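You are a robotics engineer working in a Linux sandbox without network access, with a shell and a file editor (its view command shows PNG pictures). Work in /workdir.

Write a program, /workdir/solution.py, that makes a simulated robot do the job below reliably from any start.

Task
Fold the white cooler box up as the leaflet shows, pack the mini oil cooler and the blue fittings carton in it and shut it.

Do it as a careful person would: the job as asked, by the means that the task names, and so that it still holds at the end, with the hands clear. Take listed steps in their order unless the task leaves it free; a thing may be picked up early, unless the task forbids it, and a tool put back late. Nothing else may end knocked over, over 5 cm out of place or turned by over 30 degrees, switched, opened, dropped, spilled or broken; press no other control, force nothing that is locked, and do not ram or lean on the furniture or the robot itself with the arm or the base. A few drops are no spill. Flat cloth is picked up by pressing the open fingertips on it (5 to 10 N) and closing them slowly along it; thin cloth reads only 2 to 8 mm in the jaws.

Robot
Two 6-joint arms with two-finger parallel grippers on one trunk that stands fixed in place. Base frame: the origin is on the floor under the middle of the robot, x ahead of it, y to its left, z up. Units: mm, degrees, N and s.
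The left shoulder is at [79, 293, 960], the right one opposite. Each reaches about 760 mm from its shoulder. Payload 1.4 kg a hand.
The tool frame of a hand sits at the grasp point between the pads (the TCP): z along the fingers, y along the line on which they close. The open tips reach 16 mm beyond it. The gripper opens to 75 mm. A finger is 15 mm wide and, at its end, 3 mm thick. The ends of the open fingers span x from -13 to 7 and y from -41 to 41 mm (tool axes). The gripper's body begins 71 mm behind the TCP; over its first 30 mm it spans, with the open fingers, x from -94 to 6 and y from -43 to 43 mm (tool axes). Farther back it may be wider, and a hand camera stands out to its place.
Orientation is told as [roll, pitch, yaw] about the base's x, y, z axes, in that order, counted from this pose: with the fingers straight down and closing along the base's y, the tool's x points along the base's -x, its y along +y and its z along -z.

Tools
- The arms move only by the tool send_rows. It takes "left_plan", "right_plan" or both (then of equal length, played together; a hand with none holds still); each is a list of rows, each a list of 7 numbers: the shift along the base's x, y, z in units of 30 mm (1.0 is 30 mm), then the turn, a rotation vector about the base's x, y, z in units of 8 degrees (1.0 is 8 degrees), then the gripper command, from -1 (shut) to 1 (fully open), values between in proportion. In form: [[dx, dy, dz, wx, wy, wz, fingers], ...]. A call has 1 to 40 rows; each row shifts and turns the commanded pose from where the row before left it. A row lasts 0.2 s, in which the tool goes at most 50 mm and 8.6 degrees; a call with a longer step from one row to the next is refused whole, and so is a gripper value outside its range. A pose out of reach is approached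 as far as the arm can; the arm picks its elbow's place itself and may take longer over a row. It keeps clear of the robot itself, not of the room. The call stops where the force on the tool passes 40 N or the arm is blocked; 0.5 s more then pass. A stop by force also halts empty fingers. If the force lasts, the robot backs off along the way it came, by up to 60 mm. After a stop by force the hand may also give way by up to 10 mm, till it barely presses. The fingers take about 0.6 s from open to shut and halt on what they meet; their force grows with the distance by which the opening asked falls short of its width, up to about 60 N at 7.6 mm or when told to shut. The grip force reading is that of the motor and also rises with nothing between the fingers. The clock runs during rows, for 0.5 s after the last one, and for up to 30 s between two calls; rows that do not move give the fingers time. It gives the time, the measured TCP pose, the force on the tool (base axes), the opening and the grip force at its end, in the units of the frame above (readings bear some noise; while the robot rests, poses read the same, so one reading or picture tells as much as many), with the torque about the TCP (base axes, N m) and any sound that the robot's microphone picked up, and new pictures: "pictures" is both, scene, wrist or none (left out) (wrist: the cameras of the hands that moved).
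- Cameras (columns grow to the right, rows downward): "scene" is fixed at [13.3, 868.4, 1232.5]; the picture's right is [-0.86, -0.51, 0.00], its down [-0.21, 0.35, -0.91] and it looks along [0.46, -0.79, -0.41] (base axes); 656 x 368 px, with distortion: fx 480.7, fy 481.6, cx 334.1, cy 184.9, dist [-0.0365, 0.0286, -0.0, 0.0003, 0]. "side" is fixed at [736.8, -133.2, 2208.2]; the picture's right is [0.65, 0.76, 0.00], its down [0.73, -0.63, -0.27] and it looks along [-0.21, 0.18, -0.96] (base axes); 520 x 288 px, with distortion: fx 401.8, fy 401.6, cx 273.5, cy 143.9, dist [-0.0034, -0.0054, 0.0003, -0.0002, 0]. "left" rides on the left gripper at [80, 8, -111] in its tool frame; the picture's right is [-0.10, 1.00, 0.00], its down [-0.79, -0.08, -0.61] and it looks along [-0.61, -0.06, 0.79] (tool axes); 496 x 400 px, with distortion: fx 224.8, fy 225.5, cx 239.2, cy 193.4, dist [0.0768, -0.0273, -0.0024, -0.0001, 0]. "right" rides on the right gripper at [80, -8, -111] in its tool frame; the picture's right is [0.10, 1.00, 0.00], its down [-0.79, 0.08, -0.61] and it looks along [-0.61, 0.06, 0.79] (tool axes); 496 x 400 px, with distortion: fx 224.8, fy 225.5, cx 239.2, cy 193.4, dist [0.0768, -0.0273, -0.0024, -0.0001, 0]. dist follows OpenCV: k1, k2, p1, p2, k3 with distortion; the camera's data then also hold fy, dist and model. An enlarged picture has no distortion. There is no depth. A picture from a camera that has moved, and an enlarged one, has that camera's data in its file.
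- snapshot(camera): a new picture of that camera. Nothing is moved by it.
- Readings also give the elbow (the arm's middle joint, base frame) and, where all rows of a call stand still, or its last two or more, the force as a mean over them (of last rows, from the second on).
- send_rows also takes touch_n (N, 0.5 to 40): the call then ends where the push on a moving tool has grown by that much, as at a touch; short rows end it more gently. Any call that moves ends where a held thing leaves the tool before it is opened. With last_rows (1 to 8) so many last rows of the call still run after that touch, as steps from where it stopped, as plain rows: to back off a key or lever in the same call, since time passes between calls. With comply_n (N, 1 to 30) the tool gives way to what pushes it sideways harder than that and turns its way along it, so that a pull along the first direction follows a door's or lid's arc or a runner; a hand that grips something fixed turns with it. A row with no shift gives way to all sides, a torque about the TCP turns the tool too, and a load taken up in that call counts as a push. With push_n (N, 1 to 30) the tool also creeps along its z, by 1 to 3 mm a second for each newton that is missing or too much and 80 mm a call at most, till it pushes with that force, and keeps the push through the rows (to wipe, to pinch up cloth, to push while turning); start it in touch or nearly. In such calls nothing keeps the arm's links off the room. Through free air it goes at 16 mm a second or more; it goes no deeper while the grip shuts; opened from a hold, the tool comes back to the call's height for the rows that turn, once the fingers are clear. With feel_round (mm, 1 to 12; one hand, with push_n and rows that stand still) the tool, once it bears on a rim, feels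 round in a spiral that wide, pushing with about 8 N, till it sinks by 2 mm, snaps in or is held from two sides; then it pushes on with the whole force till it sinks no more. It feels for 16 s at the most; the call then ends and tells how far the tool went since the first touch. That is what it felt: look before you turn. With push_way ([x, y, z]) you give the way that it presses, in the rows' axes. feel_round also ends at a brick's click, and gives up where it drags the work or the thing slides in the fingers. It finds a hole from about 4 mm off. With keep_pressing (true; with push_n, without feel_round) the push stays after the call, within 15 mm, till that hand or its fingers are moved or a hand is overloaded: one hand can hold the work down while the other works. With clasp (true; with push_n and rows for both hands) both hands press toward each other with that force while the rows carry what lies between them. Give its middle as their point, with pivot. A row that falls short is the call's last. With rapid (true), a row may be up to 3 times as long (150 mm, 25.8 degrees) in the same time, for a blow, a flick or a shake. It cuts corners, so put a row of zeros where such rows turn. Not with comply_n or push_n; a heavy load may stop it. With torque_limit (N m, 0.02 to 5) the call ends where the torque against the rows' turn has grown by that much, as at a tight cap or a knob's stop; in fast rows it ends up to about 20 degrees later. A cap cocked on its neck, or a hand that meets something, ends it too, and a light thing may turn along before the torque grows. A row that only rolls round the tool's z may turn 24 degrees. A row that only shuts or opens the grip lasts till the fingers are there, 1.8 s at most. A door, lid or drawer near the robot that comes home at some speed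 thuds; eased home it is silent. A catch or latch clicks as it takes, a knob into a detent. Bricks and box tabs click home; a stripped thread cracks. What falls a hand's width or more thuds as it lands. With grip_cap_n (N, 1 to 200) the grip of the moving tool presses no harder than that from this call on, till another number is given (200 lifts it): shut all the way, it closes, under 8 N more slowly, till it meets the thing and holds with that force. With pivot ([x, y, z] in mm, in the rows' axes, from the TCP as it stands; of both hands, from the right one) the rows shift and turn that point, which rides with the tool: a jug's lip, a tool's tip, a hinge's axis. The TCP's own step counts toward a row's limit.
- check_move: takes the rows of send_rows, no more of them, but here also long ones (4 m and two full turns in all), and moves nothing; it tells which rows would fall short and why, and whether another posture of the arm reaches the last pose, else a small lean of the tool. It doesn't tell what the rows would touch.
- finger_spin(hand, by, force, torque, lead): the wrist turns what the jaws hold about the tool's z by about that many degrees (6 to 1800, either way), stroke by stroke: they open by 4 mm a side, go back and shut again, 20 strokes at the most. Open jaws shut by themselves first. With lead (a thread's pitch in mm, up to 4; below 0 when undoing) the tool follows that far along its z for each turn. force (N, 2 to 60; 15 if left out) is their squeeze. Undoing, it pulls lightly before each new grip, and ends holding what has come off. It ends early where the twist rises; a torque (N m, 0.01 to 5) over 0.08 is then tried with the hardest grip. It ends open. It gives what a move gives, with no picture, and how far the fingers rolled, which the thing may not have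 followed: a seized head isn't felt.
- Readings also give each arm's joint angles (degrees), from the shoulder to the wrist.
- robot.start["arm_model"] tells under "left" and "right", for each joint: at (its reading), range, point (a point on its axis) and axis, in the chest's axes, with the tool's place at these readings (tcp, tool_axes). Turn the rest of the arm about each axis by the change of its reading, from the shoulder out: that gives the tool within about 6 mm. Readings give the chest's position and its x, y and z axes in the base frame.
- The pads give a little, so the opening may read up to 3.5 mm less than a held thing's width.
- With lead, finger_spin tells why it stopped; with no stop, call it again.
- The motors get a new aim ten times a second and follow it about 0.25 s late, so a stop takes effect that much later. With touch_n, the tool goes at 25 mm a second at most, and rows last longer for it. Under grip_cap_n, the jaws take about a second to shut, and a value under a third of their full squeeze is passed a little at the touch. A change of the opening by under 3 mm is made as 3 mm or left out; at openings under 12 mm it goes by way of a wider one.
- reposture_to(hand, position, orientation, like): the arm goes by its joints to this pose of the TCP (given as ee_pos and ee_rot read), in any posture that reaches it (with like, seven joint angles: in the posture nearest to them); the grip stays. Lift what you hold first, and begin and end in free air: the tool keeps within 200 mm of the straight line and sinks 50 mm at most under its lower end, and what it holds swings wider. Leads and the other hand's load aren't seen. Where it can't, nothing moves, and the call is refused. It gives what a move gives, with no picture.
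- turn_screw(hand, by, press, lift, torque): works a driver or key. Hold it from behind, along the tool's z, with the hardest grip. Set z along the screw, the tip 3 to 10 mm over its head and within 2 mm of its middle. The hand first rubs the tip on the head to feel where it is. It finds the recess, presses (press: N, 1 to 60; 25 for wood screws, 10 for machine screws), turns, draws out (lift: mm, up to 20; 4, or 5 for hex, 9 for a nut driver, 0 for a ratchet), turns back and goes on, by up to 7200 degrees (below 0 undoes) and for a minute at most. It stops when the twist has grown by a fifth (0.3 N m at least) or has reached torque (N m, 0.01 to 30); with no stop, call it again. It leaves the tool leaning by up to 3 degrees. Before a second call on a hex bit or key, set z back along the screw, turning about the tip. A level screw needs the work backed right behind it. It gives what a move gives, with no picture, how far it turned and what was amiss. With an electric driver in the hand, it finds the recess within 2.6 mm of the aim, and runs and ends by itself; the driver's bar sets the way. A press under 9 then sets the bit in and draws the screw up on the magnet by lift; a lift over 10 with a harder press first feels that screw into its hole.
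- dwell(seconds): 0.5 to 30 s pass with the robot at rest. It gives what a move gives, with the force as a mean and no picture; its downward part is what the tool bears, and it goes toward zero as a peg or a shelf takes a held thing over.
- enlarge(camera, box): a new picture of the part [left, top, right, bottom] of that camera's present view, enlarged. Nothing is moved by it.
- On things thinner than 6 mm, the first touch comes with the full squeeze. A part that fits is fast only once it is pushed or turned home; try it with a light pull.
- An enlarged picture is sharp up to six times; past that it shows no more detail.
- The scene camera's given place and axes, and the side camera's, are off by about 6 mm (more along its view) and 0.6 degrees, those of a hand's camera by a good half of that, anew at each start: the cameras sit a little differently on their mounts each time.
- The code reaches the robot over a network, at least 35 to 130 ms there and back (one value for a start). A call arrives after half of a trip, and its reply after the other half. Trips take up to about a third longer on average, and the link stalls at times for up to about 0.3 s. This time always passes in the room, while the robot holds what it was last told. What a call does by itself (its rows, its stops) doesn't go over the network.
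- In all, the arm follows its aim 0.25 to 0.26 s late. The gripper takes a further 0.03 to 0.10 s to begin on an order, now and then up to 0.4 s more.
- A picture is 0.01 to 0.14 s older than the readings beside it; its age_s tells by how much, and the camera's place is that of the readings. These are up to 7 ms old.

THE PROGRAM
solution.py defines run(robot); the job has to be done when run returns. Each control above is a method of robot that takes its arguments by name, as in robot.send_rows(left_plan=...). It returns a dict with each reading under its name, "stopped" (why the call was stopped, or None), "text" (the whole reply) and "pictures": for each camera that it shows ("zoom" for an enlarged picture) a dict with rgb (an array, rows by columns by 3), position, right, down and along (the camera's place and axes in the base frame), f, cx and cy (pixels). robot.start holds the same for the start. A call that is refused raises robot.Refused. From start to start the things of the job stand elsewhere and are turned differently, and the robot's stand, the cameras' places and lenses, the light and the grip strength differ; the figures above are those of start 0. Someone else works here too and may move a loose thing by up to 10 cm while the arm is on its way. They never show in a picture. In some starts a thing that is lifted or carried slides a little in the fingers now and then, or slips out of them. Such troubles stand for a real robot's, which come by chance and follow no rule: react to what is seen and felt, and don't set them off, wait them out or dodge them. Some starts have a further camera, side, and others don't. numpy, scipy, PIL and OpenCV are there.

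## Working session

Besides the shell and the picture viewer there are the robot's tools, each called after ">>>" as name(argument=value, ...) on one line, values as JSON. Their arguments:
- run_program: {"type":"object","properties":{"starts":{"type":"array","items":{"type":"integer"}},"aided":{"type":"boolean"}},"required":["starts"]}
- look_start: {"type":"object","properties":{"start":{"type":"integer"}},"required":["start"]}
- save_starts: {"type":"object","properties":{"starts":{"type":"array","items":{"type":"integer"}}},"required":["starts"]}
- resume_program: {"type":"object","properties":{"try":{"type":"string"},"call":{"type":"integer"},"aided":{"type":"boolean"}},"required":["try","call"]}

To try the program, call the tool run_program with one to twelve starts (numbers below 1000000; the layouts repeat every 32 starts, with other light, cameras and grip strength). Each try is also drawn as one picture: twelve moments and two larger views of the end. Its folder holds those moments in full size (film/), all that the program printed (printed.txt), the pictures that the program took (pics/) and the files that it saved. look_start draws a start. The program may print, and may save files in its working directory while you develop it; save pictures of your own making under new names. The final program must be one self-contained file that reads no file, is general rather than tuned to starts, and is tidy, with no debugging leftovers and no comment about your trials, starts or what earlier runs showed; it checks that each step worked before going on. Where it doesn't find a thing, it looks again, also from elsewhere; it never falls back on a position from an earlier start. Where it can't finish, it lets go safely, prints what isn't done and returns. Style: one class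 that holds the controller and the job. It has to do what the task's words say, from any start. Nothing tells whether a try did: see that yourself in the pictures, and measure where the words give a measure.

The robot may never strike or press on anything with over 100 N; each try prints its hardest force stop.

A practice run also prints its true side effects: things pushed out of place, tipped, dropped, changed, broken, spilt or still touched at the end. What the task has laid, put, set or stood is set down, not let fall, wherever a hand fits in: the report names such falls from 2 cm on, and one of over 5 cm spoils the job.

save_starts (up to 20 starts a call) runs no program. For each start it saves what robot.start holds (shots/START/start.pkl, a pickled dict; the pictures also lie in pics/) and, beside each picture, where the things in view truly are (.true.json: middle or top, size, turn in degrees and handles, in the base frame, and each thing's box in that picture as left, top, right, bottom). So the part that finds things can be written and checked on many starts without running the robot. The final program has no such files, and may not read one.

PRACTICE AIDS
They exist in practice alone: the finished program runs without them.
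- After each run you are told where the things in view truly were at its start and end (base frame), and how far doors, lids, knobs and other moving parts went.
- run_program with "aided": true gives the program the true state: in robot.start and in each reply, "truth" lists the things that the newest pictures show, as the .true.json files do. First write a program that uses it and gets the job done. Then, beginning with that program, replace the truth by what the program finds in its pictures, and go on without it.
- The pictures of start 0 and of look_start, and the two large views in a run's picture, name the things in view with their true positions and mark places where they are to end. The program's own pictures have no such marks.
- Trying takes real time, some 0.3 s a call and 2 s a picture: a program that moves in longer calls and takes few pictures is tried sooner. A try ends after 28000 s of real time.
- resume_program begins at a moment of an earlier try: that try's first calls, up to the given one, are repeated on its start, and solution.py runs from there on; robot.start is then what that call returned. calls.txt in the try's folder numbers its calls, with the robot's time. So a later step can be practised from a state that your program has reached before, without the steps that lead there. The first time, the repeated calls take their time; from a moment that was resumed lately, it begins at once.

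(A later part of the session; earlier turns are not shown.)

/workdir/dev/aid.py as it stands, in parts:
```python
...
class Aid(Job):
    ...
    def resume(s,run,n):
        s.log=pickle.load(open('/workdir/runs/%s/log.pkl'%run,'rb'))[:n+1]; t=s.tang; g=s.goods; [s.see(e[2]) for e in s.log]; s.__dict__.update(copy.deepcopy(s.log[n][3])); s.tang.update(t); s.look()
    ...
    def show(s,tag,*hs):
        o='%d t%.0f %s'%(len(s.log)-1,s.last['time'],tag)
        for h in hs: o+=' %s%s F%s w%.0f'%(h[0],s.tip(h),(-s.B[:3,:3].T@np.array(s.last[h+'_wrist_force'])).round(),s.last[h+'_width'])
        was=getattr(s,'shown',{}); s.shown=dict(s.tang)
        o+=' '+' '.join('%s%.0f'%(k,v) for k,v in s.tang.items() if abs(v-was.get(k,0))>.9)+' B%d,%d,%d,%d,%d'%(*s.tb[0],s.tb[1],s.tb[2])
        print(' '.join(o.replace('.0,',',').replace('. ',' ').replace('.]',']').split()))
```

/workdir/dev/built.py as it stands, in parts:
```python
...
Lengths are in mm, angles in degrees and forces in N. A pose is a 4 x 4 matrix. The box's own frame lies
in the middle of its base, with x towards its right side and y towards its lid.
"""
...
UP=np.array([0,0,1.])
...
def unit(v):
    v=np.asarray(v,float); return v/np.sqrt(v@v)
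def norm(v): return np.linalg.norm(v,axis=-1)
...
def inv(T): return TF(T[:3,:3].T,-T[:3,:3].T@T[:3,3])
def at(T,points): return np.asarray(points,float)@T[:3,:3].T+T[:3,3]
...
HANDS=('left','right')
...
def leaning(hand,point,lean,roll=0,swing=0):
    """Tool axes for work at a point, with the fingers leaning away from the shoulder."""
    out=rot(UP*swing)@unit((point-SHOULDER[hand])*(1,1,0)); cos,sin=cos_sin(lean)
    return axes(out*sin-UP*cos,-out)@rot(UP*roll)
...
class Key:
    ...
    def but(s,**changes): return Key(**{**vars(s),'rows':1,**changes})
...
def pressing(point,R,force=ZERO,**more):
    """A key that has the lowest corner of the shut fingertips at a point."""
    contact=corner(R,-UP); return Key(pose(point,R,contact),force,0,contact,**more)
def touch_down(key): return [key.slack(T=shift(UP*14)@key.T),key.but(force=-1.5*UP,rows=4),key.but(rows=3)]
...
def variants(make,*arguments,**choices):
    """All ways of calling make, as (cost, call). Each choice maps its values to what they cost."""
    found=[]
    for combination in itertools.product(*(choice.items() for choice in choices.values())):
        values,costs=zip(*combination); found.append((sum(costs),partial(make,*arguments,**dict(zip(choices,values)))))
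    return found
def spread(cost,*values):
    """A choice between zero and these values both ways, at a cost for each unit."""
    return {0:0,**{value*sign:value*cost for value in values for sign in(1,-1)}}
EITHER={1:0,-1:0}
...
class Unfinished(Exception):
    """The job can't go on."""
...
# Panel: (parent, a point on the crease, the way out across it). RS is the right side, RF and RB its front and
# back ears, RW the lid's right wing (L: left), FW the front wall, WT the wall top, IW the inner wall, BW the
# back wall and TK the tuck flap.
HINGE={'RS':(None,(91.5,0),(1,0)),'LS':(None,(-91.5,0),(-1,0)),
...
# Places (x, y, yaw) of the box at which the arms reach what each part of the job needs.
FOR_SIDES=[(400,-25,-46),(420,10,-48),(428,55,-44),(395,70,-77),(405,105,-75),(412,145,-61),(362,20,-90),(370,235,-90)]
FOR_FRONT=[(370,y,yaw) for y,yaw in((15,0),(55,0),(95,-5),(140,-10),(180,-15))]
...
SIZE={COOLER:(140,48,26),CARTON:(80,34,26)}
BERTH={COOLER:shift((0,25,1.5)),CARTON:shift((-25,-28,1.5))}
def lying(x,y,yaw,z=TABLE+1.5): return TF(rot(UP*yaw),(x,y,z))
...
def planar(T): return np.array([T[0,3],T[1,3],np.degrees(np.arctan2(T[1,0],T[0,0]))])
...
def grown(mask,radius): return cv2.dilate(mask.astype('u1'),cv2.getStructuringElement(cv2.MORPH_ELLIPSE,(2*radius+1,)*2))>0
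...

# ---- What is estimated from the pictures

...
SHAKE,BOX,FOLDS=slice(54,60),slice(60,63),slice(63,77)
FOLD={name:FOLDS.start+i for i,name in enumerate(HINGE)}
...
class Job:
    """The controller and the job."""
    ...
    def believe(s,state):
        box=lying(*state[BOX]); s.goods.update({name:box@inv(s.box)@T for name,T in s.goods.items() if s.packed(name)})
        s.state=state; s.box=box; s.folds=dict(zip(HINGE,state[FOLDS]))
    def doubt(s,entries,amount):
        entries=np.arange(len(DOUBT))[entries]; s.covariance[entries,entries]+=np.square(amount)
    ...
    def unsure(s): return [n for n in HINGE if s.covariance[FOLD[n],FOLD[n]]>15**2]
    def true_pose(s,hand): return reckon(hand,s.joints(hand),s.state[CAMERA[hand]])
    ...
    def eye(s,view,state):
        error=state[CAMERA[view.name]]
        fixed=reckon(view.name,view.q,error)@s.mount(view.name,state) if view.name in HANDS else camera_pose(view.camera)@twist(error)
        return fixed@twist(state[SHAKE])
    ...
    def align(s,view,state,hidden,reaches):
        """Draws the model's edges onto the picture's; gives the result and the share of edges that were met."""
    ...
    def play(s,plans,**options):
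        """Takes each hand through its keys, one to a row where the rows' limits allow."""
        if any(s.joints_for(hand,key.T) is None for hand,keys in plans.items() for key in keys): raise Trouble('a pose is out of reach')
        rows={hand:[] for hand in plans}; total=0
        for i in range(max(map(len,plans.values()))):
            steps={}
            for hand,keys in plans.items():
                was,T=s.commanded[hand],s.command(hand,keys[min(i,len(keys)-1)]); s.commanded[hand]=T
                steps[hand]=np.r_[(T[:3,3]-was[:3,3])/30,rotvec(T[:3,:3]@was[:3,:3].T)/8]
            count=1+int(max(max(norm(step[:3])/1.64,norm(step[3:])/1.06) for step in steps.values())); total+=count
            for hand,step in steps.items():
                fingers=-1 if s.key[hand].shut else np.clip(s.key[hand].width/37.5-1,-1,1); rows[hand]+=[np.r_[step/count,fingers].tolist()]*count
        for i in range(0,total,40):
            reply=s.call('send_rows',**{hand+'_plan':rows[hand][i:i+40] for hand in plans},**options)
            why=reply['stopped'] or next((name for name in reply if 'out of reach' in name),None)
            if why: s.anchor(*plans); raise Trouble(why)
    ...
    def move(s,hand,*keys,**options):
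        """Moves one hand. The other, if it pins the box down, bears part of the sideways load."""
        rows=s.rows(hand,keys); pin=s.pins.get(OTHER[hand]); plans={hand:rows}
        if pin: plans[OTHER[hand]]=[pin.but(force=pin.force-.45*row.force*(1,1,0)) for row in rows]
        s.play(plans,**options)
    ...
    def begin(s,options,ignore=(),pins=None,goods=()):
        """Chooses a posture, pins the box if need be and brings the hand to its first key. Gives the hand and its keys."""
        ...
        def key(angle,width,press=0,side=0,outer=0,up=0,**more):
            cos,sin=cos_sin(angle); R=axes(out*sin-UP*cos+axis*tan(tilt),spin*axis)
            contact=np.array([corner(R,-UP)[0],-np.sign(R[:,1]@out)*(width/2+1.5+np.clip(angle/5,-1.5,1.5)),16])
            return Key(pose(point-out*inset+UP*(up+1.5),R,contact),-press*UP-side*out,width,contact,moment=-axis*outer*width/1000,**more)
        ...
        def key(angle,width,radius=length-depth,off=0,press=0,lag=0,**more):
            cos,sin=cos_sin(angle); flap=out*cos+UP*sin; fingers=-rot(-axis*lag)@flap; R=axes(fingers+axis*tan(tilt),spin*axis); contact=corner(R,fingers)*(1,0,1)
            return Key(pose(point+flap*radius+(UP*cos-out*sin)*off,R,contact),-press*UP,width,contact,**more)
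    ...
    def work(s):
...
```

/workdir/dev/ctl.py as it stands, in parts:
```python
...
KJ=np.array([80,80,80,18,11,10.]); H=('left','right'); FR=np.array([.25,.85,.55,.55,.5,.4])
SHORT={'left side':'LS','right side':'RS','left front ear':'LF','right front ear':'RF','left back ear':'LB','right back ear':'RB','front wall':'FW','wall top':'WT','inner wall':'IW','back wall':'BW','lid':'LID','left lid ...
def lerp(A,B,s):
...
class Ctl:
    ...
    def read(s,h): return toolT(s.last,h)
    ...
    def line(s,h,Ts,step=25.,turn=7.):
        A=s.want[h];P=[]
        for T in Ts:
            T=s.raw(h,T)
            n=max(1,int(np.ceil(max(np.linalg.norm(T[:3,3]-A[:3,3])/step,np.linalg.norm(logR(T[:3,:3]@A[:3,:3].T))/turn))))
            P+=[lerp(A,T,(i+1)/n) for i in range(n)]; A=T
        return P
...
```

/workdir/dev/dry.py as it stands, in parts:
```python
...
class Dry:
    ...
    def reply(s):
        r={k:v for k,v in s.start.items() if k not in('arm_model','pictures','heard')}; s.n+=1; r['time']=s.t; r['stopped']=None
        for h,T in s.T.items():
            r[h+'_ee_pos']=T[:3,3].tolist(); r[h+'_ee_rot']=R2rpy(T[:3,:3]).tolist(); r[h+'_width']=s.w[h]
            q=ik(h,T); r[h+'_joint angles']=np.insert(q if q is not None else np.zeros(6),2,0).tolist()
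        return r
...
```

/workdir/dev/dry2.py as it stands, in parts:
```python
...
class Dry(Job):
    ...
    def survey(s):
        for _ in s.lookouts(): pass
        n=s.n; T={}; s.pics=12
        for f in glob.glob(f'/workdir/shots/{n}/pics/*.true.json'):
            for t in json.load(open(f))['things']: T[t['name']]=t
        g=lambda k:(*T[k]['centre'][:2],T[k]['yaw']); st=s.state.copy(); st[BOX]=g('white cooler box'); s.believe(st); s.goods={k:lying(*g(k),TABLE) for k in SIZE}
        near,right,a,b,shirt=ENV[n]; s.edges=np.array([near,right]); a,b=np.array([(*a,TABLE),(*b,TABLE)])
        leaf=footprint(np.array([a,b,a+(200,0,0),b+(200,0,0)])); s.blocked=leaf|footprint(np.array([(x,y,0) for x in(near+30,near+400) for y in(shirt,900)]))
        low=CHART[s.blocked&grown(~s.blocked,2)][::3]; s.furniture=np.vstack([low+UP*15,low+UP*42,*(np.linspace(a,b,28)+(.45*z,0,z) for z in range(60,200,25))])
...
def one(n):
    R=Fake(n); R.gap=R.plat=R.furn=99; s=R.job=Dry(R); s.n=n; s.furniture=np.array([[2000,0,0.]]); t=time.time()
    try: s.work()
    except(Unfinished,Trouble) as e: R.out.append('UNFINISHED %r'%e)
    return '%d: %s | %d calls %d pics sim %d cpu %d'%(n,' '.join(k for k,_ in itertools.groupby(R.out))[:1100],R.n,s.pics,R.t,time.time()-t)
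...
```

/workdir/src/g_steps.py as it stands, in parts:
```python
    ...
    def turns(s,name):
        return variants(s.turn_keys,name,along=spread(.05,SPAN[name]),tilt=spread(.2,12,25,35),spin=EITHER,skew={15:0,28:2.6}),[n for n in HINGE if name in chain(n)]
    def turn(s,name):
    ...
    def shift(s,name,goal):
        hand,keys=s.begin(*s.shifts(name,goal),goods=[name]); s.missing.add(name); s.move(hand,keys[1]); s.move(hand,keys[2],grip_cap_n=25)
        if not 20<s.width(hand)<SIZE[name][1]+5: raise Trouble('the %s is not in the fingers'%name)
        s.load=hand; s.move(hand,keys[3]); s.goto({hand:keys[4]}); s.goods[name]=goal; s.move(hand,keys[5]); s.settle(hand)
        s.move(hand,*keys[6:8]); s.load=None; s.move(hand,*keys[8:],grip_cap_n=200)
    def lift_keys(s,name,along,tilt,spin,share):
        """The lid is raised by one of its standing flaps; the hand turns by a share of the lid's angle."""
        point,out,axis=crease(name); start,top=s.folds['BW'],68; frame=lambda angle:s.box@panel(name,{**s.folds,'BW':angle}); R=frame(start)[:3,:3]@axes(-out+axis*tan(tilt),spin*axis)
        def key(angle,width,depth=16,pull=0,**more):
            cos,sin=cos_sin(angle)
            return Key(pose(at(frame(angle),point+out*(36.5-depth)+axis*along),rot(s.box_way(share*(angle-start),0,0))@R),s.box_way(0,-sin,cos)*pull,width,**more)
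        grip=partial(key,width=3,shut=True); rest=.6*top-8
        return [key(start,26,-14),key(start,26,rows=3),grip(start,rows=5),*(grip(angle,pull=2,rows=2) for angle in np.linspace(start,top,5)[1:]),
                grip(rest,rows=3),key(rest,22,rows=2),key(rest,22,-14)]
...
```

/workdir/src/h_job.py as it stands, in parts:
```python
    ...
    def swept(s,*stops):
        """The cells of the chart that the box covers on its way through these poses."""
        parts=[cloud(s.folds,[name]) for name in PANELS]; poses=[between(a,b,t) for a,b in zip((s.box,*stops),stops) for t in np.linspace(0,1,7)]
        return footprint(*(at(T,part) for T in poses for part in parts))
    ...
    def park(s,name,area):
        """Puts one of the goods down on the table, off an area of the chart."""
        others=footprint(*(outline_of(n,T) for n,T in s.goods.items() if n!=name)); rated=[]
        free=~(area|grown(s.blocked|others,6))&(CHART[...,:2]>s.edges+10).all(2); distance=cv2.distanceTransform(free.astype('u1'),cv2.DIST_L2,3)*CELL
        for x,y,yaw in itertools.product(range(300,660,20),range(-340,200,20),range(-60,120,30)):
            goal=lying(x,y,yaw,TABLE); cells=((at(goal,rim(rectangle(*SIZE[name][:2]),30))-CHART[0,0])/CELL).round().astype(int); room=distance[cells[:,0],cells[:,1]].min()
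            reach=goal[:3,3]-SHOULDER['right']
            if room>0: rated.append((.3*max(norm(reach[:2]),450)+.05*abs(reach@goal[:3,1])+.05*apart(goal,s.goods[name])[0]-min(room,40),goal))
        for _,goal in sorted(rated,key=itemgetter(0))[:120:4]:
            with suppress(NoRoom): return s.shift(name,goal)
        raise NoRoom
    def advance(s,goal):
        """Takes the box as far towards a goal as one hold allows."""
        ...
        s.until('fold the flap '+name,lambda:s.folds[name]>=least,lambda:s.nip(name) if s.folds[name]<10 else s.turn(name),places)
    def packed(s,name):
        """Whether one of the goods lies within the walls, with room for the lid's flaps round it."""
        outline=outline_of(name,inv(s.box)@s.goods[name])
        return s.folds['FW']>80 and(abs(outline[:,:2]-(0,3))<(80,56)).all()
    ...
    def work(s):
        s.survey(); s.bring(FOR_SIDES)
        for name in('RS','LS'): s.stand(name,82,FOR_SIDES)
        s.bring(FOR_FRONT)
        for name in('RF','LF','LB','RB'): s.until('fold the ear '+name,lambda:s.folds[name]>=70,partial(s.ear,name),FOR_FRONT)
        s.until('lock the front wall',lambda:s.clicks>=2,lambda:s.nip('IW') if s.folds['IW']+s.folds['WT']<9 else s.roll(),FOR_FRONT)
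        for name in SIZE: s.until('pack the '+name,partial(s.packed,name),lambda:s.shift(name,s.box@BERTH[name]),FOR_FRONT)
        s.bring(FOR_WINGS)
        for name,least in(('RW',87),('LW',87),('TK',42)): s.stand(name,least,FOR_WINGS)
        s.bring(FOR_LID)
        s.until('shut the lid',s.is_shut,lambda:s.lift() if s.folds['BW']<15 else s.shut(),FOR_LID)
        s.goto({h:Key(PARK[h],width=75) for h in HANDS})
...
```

```bash
cd /workdir; export OMP_NUM_THREADS=1; df -h /workdir | tail -1; du -sh runs; sed -i 's/(412,145,-61)/(410,125,-62)/; s/^FOR_FRONT=.*/FOR_FRONT=[(370,15,0),(370,55,0),(370,95,0)]/' src/a_geo.py; grep -n "def truth_box" -A8 dev/geo.py
cat > dev/dv.py <<'E'
"""dev subclass of the built Job: logging, comparison with the truth, resume"""
import sys,pickle,copy,time,os,traceback
import built
from built import *
np.set_printoptions(precision=1,suppress=True,linewidth=200)
SHORT={'left side':'LS','right side':'RS','left front ear':'LF','right front ear':'RF','left back ear':'LB','right back ear':'RB','front wall':'FW','wall top':'WT','inner wall':'IW','back wall':'BW','lid':'LID','left lid wing':'LW','right lid wing':'RW','lid flap':'TK'}
PV={'LS':(-91.5,0),'RS':(91.5,0),'FW':(0,-71.6),'BW':(0,71.5)}
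SKIP=('robot','views','snaps','trace','skip','rescue','stop','t0')
def fmt(v): return ','.join('%.0f'%x for x in v)
class Dev(Job):
    rescue=True; skip=0; stop=999
    def __init__(s,robot,resume=None):
        s.views=[]; s.snaps={}; s.trace=[]; s.t0=time.time()
        if resume:
            s.__dict__.update(pickle.load(open('/workdir/runs/%s/snaps.pkl'%resume[0],'rb'))[resume[1]]); s.robot=robot; s.skip=s.index; s.index=0; s.depth=0; s.line=''
            return
        s.n=0; s.tf={}; s.tb=None; s.tg={}; s.line=''; s.index=0; s.depth=0; s.tilt=0; super().__init__(robot); s.truth(robot.start)
    def truth(s,r):
        T={}
        for t in r.get('truth',[]):
            n=t['name']
            if n in SIZE: s.tg[n]=np.r_[t['centre'],t['yaw'],t.get('tilt',0)]
            elif n=='white cooler box': T['']=t
            elif 'now' in t:
                k=SHORT.get(n.replace('white cooler box','').strip(' :,-()').replace("'s ",''))
                if k: T[k]=t; s.tf[k]=t['now']
        if '' in T:
            c=T['']['centre']; s.tb=np.r_[c[:2],T['']['yaw']]; s.tilt=T[''].get('tilt',0); A=np.array([(0,0)]+[PV[n] for n in PV if n in T],float); B=np.array([c[:2]]+[T[n]['pivot'][:2] for n in PV if n in T],float)
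            if len(A)>2:
                z=((B-B.mean(0))@[1,1j]*np.conj((A-A.mean(0))@[1,1j])).sum(); z/=abs(z); o=B.mean(0)@[1,1j]-z*(A.mean(0)@[1,1j]); s.tb=np.array([o.real,o.imag,np.degrees(np.angle(z))])
    def call(s,name,**k):
        r=super().call(name,**k); s.n+=1; s.truth(r)
        if r.get('heard'): s.say('HEARD(%s)'%r['heard'])
        if r.get('stopped'): s.say('STOP%d(%s)'%(s.n,r['stopped'][:50]))
        if name=='send_rows':
            B=inv(lying(*s.tb)) if s.tb is not None else np.eye(4)
            s.trace.append('%d t%.0f '%(s.n,r['time'])+' '.join('%s want %s at %s F%s w%.1f'%(h[0],fmt(at(inv(s.box)@s.key[h].T,s.key[h].contact)),fmt(at(inv(s.box)@s.true_pose(h),s.key[h].contact)),fmt(-B[:3,:3]@r[h+'_wrist_force']),r[h+'_width']) for h in HANDS if h+'_plan' in k)
                +' | '+' '.join('%s%.0f'%kv for kv in s.tf.items() if abs(kv[1]-s.__dict__.setdefault('shown',{}).get(kv[0],0))>.9)+' B%s t%s'%(fmt(s.tb) if s.tb is not None else'',s.tilt)); s.shown=dict(s.tf)
        return r
    def say(s,t): s.line+=' '+t
    def flush(s):
        if s.line: print(s.line.strip()[:230],flush=True); s.trace.append('## '+s.line)
        s.line=''
    def fit(s,view,*search):
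        rec=dict(n=s.n,view=view,search=search,state=s.state.copy(),cov=s.covariance.copy(),card=dict(s.card),goods=dict(s.goods),tf=dict(s.tf),tb=s.tb,tg=dict(s.tg),last={k:v for k,v in s.last.items() if k not in('pictures','truth','arm_model')},mounts=s.mounts)
        ok=super().fit(view,*search); met=s.align(view,s.state,s.unsure(),(2.5,))[2]; rec.update(view=None,name=view.name,camera=view.camera,after=s.state.copy(),ok=ok); s.views.append(rec)
        s.say('%s%d%s'%(view.name[0],met*99.9,'' if ok else'!')); return ok
    def choose(s,options,*a,**k):
        r=super().choose(options,*a,**k); m=r[1]; s.say('%s%s:%s(%s)'%(m.func.__name__[:-5],''.join(x[:3] for x in m.args if isinstance(x,str)),r[0][0].upper(),','.join(map(str,m.keywords.values())))); return r
    def slide(s,goal): super().slide(goal); s.say('slid to %s'%fmt(planar(goal)))
    def let_go(s): s.say('TROUBLE(%s)'%str(sys.exc_info()[1])[:40]); super().let_go()
    def compare(s):
        if s.tb is None: return
        e=s.state[BOX]-s.tb; e[2]=(e[2]+180)%360-180; was=s.__dict__.get('told',{}); s.told=dict(s.tf); bad={}
        s.say('B%s e%s'%(fmt(s.tb),fmt(e)))
        for n,a in s.tf.items():
            d=s.folds[n]-a
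            if abs(a-was.get(n,0))>3 or abs(d)>5: s.say('%s%.0f%+.0f%s'%(n,a,d,'?'*(n in s.unsure())))
            if abs(d)>7 or n in s.unsure(): bad[n]=a
        if s.rescue and(bad or norm(e[:2])>30):
            st=s.state.copy(); s.say('RESCUE')
            if norm(e[:2])>30: st[BOX]=s.tb; s.doubt(BOX,(10,10,3))
            for n,a in bad.items(): st[FOLD[n]]=a; s.covariance[FOLD[n]]=s.covariance[:,FOLD[n]]=0; s.doubt(FOLD[n],2)
            s.believe(st)
    def spot(s,name,views,radius):
        ok=super().spot(name,views,radius)
        if ok and name in s.tg:
            g=s.tg[name]; e=planar(inv(lying(g[0],g[1],g[3]))@lying(*s.tb)@inv(s.box)@s.goods[name]); e[2]=(e[2]+90)%180-90; s.say('%s@%s e%s'%(name[:4],fmt(g),fmt(e)))
        elif not ok: s.say('%s!%d'%(name[:4],radius))
        return ok
    def fit_fingers(s,hand): ok=super().fit_fingers(hand); s.say('ff%s%d'%(hand[0],ok)); return ok
    def snap(s):
        s.snaps[s.n]=copy.deepcopy({k:v for k,v in s.__dict__.items() if k not in SKIP}); s.snaps[s.n]['last'].pop('pictures',None); s.say('[%d t%.0f]'%(s.n,s.last['time']))
    def review(s):
        try: super().review()
        except Unfinished:
            s.say('LOST')
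            if not s.rescue: raise
            for n in s.missing: g=s.tg[n]; s.goods[n]=lying(g[0],g[1],g[3],g[2]-13)
            s.missing=set()
        s.compare(); s.snap(); s.flush()
        if s.last['time']>s.stop: raise Unfinished('stop')
    def top(s,f,*a,**k):
        if s.depth==0:
            s.index+=1
            if s.index<s.skip: return
        s.depth+=1
        try: f(*a,**k)
        finally: s.depth-=1
    def survey(s):
        def f(): Job.survey(s); s.say('edges %s'%fmt(s.edges)); s.compare(); s.index+=1; s.snap(); s.index-=1; s.flush()
        s.top(f)
    def bring(s,places):
        if s.depth==0 and s.index+1==s.skip:
            for p in places: s.tried[p]=0
        s.top(super().bring,places)
    def until(s,*a,**k): s.top(super().until,*a,**k)
    def route(s,places): r=super().route(places); s.say('>%s%s'%(fmt(r[0]),'+via'*(len(r[1])-1))); return r
    def save(s):
        s.flush(); pickle.dump(s.views,open('views.pkl','wb')); pickle.dump(s.snaps,open('snaps.pkl','wb')); open('trace.txt','w').write('\n'.join(s.trace)+'\n')
        open('steps.txt','w').write('\n'.join(t[3:] for t in s.trace if t.startswith('##'))+'\n')
def go(robot,resume=None,cls=Dev,**options):
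    s=cls(robot,resume); s.__dict__.update(options); out=sys.stdout; sys.stdout=open(os.devnull,'w')
    try: s.work(); s.say('DONE')
    except(Trouble,Unfinished) as e: s.say('UNFINISHED %r'%e)
    except Exception: s.say('CRASH'); s.trace.append('## '+traceback.format_exc())
    finally: last=s.line; s.save(); sys.stdout=out; print(last[-60:],'t%.0f real %.0f'%(s.last['time'],time.time()-s.t0))
E
python3 - <<'E'
import pickle
L=pickle.load(open('/workdir/runs/065_start0/log.pkl','rb')); print([t['name'] for t in L[0][2]['truth']])
E
cat > solution.py <<'E'
import sys; sys.path.insert(0,'/workdir/dev')
from dv import *
def run(robot): go(robot,stop=900)
E
python3 dev/dry2.py 0 1 3 4 6 7 8 9 | cut -c1-150 | grep -v "^     >(5[0-9]*, -\?[0-9]*, [0-9]*) carry:.. nipRW:.. turnRW:.. nipLW:.. turnLW:.. nipTK:.. turnTK:.. $" | cut -c1-130
```

```text
/dev/vda        252G  2.5G   79G   4% /
718M	runs
119:def truth_box(tr):
120-    T={t['name'].replace('white cooler box','').strip():t for t in tr}
121-    return T
122-def rays(c,uv):
123-    uv=np.asarray(uv,float); x=(uv[...,0]-c['cx'])/c['f']; y=(uv[...,1]-c['cy'])/c.get('fy',c['f'])
124-    if 'dist' in c:
125-        K=np.array([[c['f'],0,c['cx']],[0,c.get('fy',c['f']),c['cy']],[0,0,1]])
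126-        xy=cv2.undistortPoints(uv.reshape(-1,1,2),K,np.array(c['dist'],float)).reshape(uv.shape); x,y=xy[...,0],xy[...,1]
127-    return np.stack([x,y,np.ones_like(x)],-1)
0: 
     >(370, 235, -90) slide nipRS:L0 turnRS:L5 nipLS:L0 turnLS:L0 
     >(370, 95, 0) shiftmi:R2 shiftbl:R0 carry:L1 earRF:L4 earLF:R4 earLB:L6 earRB:L0 nipIW:L0 roll:R1 shiftmi:R4 shiftbl:R0 
     >(410, 50, 10) carry:R0 liftTK:L2 push:L0 tuck:R1 stop:L0 | 260 calls 110 pics sim 620 cpu 42
1: 
     >(428, 55, -44) shiftbl:R0 slide nipRS:R5 turnRS:R7 nipLS:R2 turnLS:R9 
     >(370, 55, 0) carry:L0 earRF:R2 earLF:R4 earLB:L6 earRB:L0 nipIW:L2 roll:R1 NOROOM-shift['mini oil cooler'] 
     >(370, 15, 0) carry:L0 NOROOM-shift['mini oil cooler'] 
     >(370, 95, 0) carry:L0 NOROOM-shift['mini oil cooler'] 
     >(370, 95, 0) NOROOM-shift['mini oil cooler'] 
     >(370, 55, 0) carry:L0 NOROOM-shift['mini oil cooler'] 
     >(370, 15, 0) carry:L0 NOROOM-shift['mini oil cooler'] 
     >(370, 15, 0) UNFINISHED Unfinished('pack the mini oil cooler') | 157 calls 78 pics sim 370 cpu 41
3: 
     >(405, 105, -75) slide nipRS:L0 turnRS:R9 nipLS:L5 turnLS:L5 
     >(370, 95, 0) shiftmi:R0 carry:R4 earRF:L4 earLF:R4 earLB:L6 earRB:L0 nipIW:L0 roll:R1 shiftmi:R4 shiftbl:R0 
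     >(410, 50, 10) carry:R0 liftTK:L2 push:L0 tuck:R1 stop:L0 | 244 calls 103 pics sim 580 cpu 44
4: 
     >(410, 125, -62) slide nipRS:L0 NOROOM-turn['RS'] 
     >(405, 105, -75) slide [gap41 plat-3 furn84] turnRS:R9 nipLS:L5 turnLS:L5 
     >(370, 95, 0) carry:R4 earRF:L4 earLF:R4 earLB:L6 earRB:L0 nipIW:L0 roll:R1 shiftmi:R4 shiftbl:R0 
     >(410, 50, 10) carry:R0 liftTK:L2 push:L0 tuck:R1 stop:L0 | 238 calls 104 pics sim 578 cpu 41
6: 
     >(370, 235, -90) slide nipRS:L0 turnRS:L5 nipLS:L0 turnLS:L0 
     >(370, 95, 0) shiftmi:R4 shiftbl:R0 carry:L1 earRF:L4 earLF:R4 earLB:L6 earRB:L0 nipIW:L0 roll:R1 shiftmi:R4 shiftbl:R0 
     >(410, 50, 10) carry:R0 liftTK:L2 push:L0 tuck:R1 stop:L0 | 255 calls 106 pics sim 609 cpu 42
7: 
     >(410, 125, -62) shiftbl:R0 slide nipRS:L0 NOROOM-turn['RS'] 
     >(405, 105, -75) slide [gap41 plat-3 furn94] turnRS:R9 nipLS:L5 turnLS:L5 
     >(370, 95, 0) shiftmi:R2 carry:R4 earRF:L4 earLF:R4 earLB:L6 earRB:L0 nipIW:L0 roll:R1 shiftmi:R4 shiftbl:R0 
     >(410, 50, 10) carry:R0 liftTK:L2 push:L0 tuck:R1 stop:L0 | 260 calls 110 pics sim 610 cpu 44
8: 
     >(362, 20, -90) slide nipRS:L2 turnRS:R7 nipLS:L6 turnLS:L7 
     >(370, 55, 0) carry:R2 earRF:R2 earLF:R4 earLB:L6 earRB:L0 nipIW:L2 roll:R1 shiftmi:R2 shiftbl:R0 
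     >(528, 70, 54) carry:L1 nipRW:L0 turnRW:L6 nipLW:L0 turnLW:L1 nipTK:L3 NOROOM-turn['TK'] 
     >(535, 25, 53) carry:R0 turnTK:L2 
     >(410, 10, 10) carry:R0 liftTK:L2 push:L0 tuck:R1 stop:L0 | 236 calls 103 pics sim 569 cpu 44
9: 
     >(370, 235, -90) shiftmi:R2 slide nipRS:L0 turnRS:L5 nipLS:L0 turnLS:L0 
     >(370, 95, 0) shiftmi:R2 shiftbl:R0 carry:L1 earRF:L4 earLF:R4 earLB:L6 earRB:L0 nipIW:L0 roll:R1 shiftmi:R4 shiftbl:R0 
     >(410, 50, 10) carry:R0 liftTK:L2 push:L0 tuck:R1 stop:L0 | 276 calls 117 pics sim 647 cpu 50Traceback (most recent call last):
  File "<stdin>", line 2, in <module>
ModuleNotFoundError: No module named 'job'
```

```bash
cd /workdir; export OMP_NUM_THREADS=1; python3 - <<'E'
p='/workdir/src/g_steps.py'; t=open(p).read()
t=t.replace("tilt=spread(.2,12,25,35),spin=EITHER,skew","tilt=spread(.2,12,22,30,37),spin=EITHER,skew")
t=t.replace('''    def lift_keys(''','''    def drag_keys(s,name,way,along,lean,roll):
        """A fingertip presses on one of the goods and draws it along the table."""
        start=at(s.goods[name],(along*SIZE[name][0],0,26)); R=leaning('right',start,lean,roll); down=pressing(start,R,-12*UP); pull=down.force+7*unit(way)
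        return [*touch_down(down),down.but(force=pull,rows=2),pressing(start+way,R,pull,rows=10),pressing(start+way,R,down.force,rows=3)]
    def drag(s,name,way):
        options=variants(s.drag_keys,name,way,along=spread(12,.3),lean={15:0,28:1,40:3,50:6},roll=spread(.02,45,90))
        hand,keys=s.begin(options,[name],goods=[name]); s.missing.add(name); s.move(hand,*keys[1:]); s.goods[name]=shift(way)@s.goods[name]
        s.move(hand,keys[-1].but(T=s.true_pose(hand),rows=2))
    def lift_keys(''')
open(p,'w').write(t)
p='/workdir/src/h_job.py'; t=open(p).read()
t=t.replace('''        for _,goal in sorted(rated,key=itemgetter(0))[:120:4]:
            with suppress(NoRoom): return s.shift(name,goal)
        raise NoRoom
''','''        if not rated: raise NoRoom
        goals=[goal for _,goal in sorted(rated,key=itemgetter(0))[:80:4]]
        for goal in goals:
            with suppress(NoRoom): return s.shift(name,goal)
        s.drag(name,90*unit((goals[0]-s.goods[name])[:3,3]+(1e-6,0,0)))
''')
t=t.replace('''    def packed(s,name):''','''    def pack(s,name):
        try: s.shift(name,s.box@BERTH[name])
        except NoRoom: s.park(name,grown(s.swept(s.box),6))
    def packed(s,name):''')
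t=t.replace("lambda:s.shift(name,s.box@BERTH[name]),FOR_FRONT)","partial(s.pack,name),tries=8)")
open(p,'w').write(t)
E
cat > /tmp/r.py <<'E'
import sys; sys.path.insert(0,'/workdir/dev')
from map4 import *
D=[(0,0,0),(8,8,2.5),(8,-8,-2.5),(-8,8,-2.5),(-8,-8,2.5)]
f=eval(sys.argv[1]); P=eval(sys.argv[2])
with Pool(2) as p:
    for a in P: print(a,' '.join(p.map(f,[np.add(a,d) for d in D])),flush=True)
E
python3 /tmp/r.py sides "FOR_SIDES+[(412,125,-68),(380,20,-88),(385,235,-90),(380,215,-92),(395,0,-95)]"; python3 /tmp/r.py wings "FOR_WINGS+[(540,60,55),(530,0,50)]"; python3 dev/dry2.py 1 | cut -c1-200
```

```text
(400, -25, -46) RRRR RRRR RRRR RRRR RRRR
(420, 10, -48) RRRR RRRR RRRR RRRR RRRR
(428, 55, -44) RRRR RRRR RRRR RRR- RRRR
(395, 70, -77) LRLl LRLl LRLL LRLL LRLl
(405, 105, -75) LRLL LRLL LrLL L-LL LRLl
(410, 125, -62) LRLl LRLl LRLl LRLl LRL-
(362, 20, -90) LrLL LRLL LrLL LrLL LrRl
(370, 235, -90) LLLL LLLL LLLL LLLL LlLL
(412, 125, -68) LRLl LRLl LRLL LrLL LRLl
(380, 20, -88) LRlL LRlL LRlL LrLL LRll
(385, 235, -90) LLLL LLLL LLLL LLLL LLLL
(380, 215, -92) LLLL LLLL LLLL LLLL LlLL
(395, 0, -95) LrlL LRlL LrlL LrLL LRRL
(520, -25, 46) LLLLRL LLLLRL LLLLlL LLLLLL LLL-RL
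(535, 25, 53) LLLLLL LLLLLL LLLLLL LLLLLL LLLLRL
(528, 70, 54) LLLLLL LLLLLL LLLLLL LLLLLL LLLLLL
(535, 110, 58) LLLLLL LLLLLL LLLLLL LLLLLL LLLLLL
(540, 60, 55) LLLLLL LLLLLL LLLLLL LLLLLL LLLLLL
(530, 0, 50) LLLLLL LLLLlL LLLLlL LLLLLL LLLLRL
1: 
     >(428, 55, -44) shiftbl:R0 slide nipRS:R5 turnRS:R7 nipLS:R2 turnLS:R6 
     >(370, 55, 0) carry:L0 earRF:R2 earLF:R4 earLB:L6 earRB:L0 nipIW:L2 roll:R1 NOROOM-shift['mini oil cooler'] dragmi:R3 shiftmi:R4 shiftbl:R0 
     >(528, 70, 54) carry:L1 nipRW:L0 turnRW:L7 nipLW:L0 turnLW:L1 nipTK:L3 turnTK:L3 
     >(410, 50, 10) carry:R0 liftTK:L2 push:L0 tuck:R1 stop:L0 | 251 calls 110 pics sim 600 cpu 50
```

```bash
cd /workdir; ls; wc -l src/*.py dev/*.py
```

```text
dev
pics
runs
shots
solution.py
src
start0
   303 src/a_geo.py
    50 src/b_const.py
    14 src/c_head.py
   154 src/d_see.py
    94 src/e_move.py
    57 src/f_plan.py
   210 src/g_steps.py
   115 src/h_job.py
    36 dev/aid.py
    34 dev/base.py
    11 dev/blk.py
     2 dev/build.py
   997 dev/built.py
   184 dev/ctl.py
    41 dev/dry.py
    71 dev/dry2.py
   107 dev/dv.py
    23 dev/e1.py
    29 dev/e2.py
   175 dev/fold.py
   150 dev/geo.py
   474 dev/job.py
    11 dev/lay.py
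    14 dev/lg.py
    33 dev/map.py
    15 dev/map2.py
    18 dev/map3.py
    40 dev/map4.py
    14 dev/mont.py
    25 dev/ortho.py
    20 dev/t1.py
    19 dev/t2.py
    33 dev/t3.py
    35 dev/t3b.py
    18 dev/t4.py
    17 dev/t5.py
    18 dev/t6.py
    35 dev/t7.py
    14 dev/t8.py
    27 dev/v1.py
  3737 total
```

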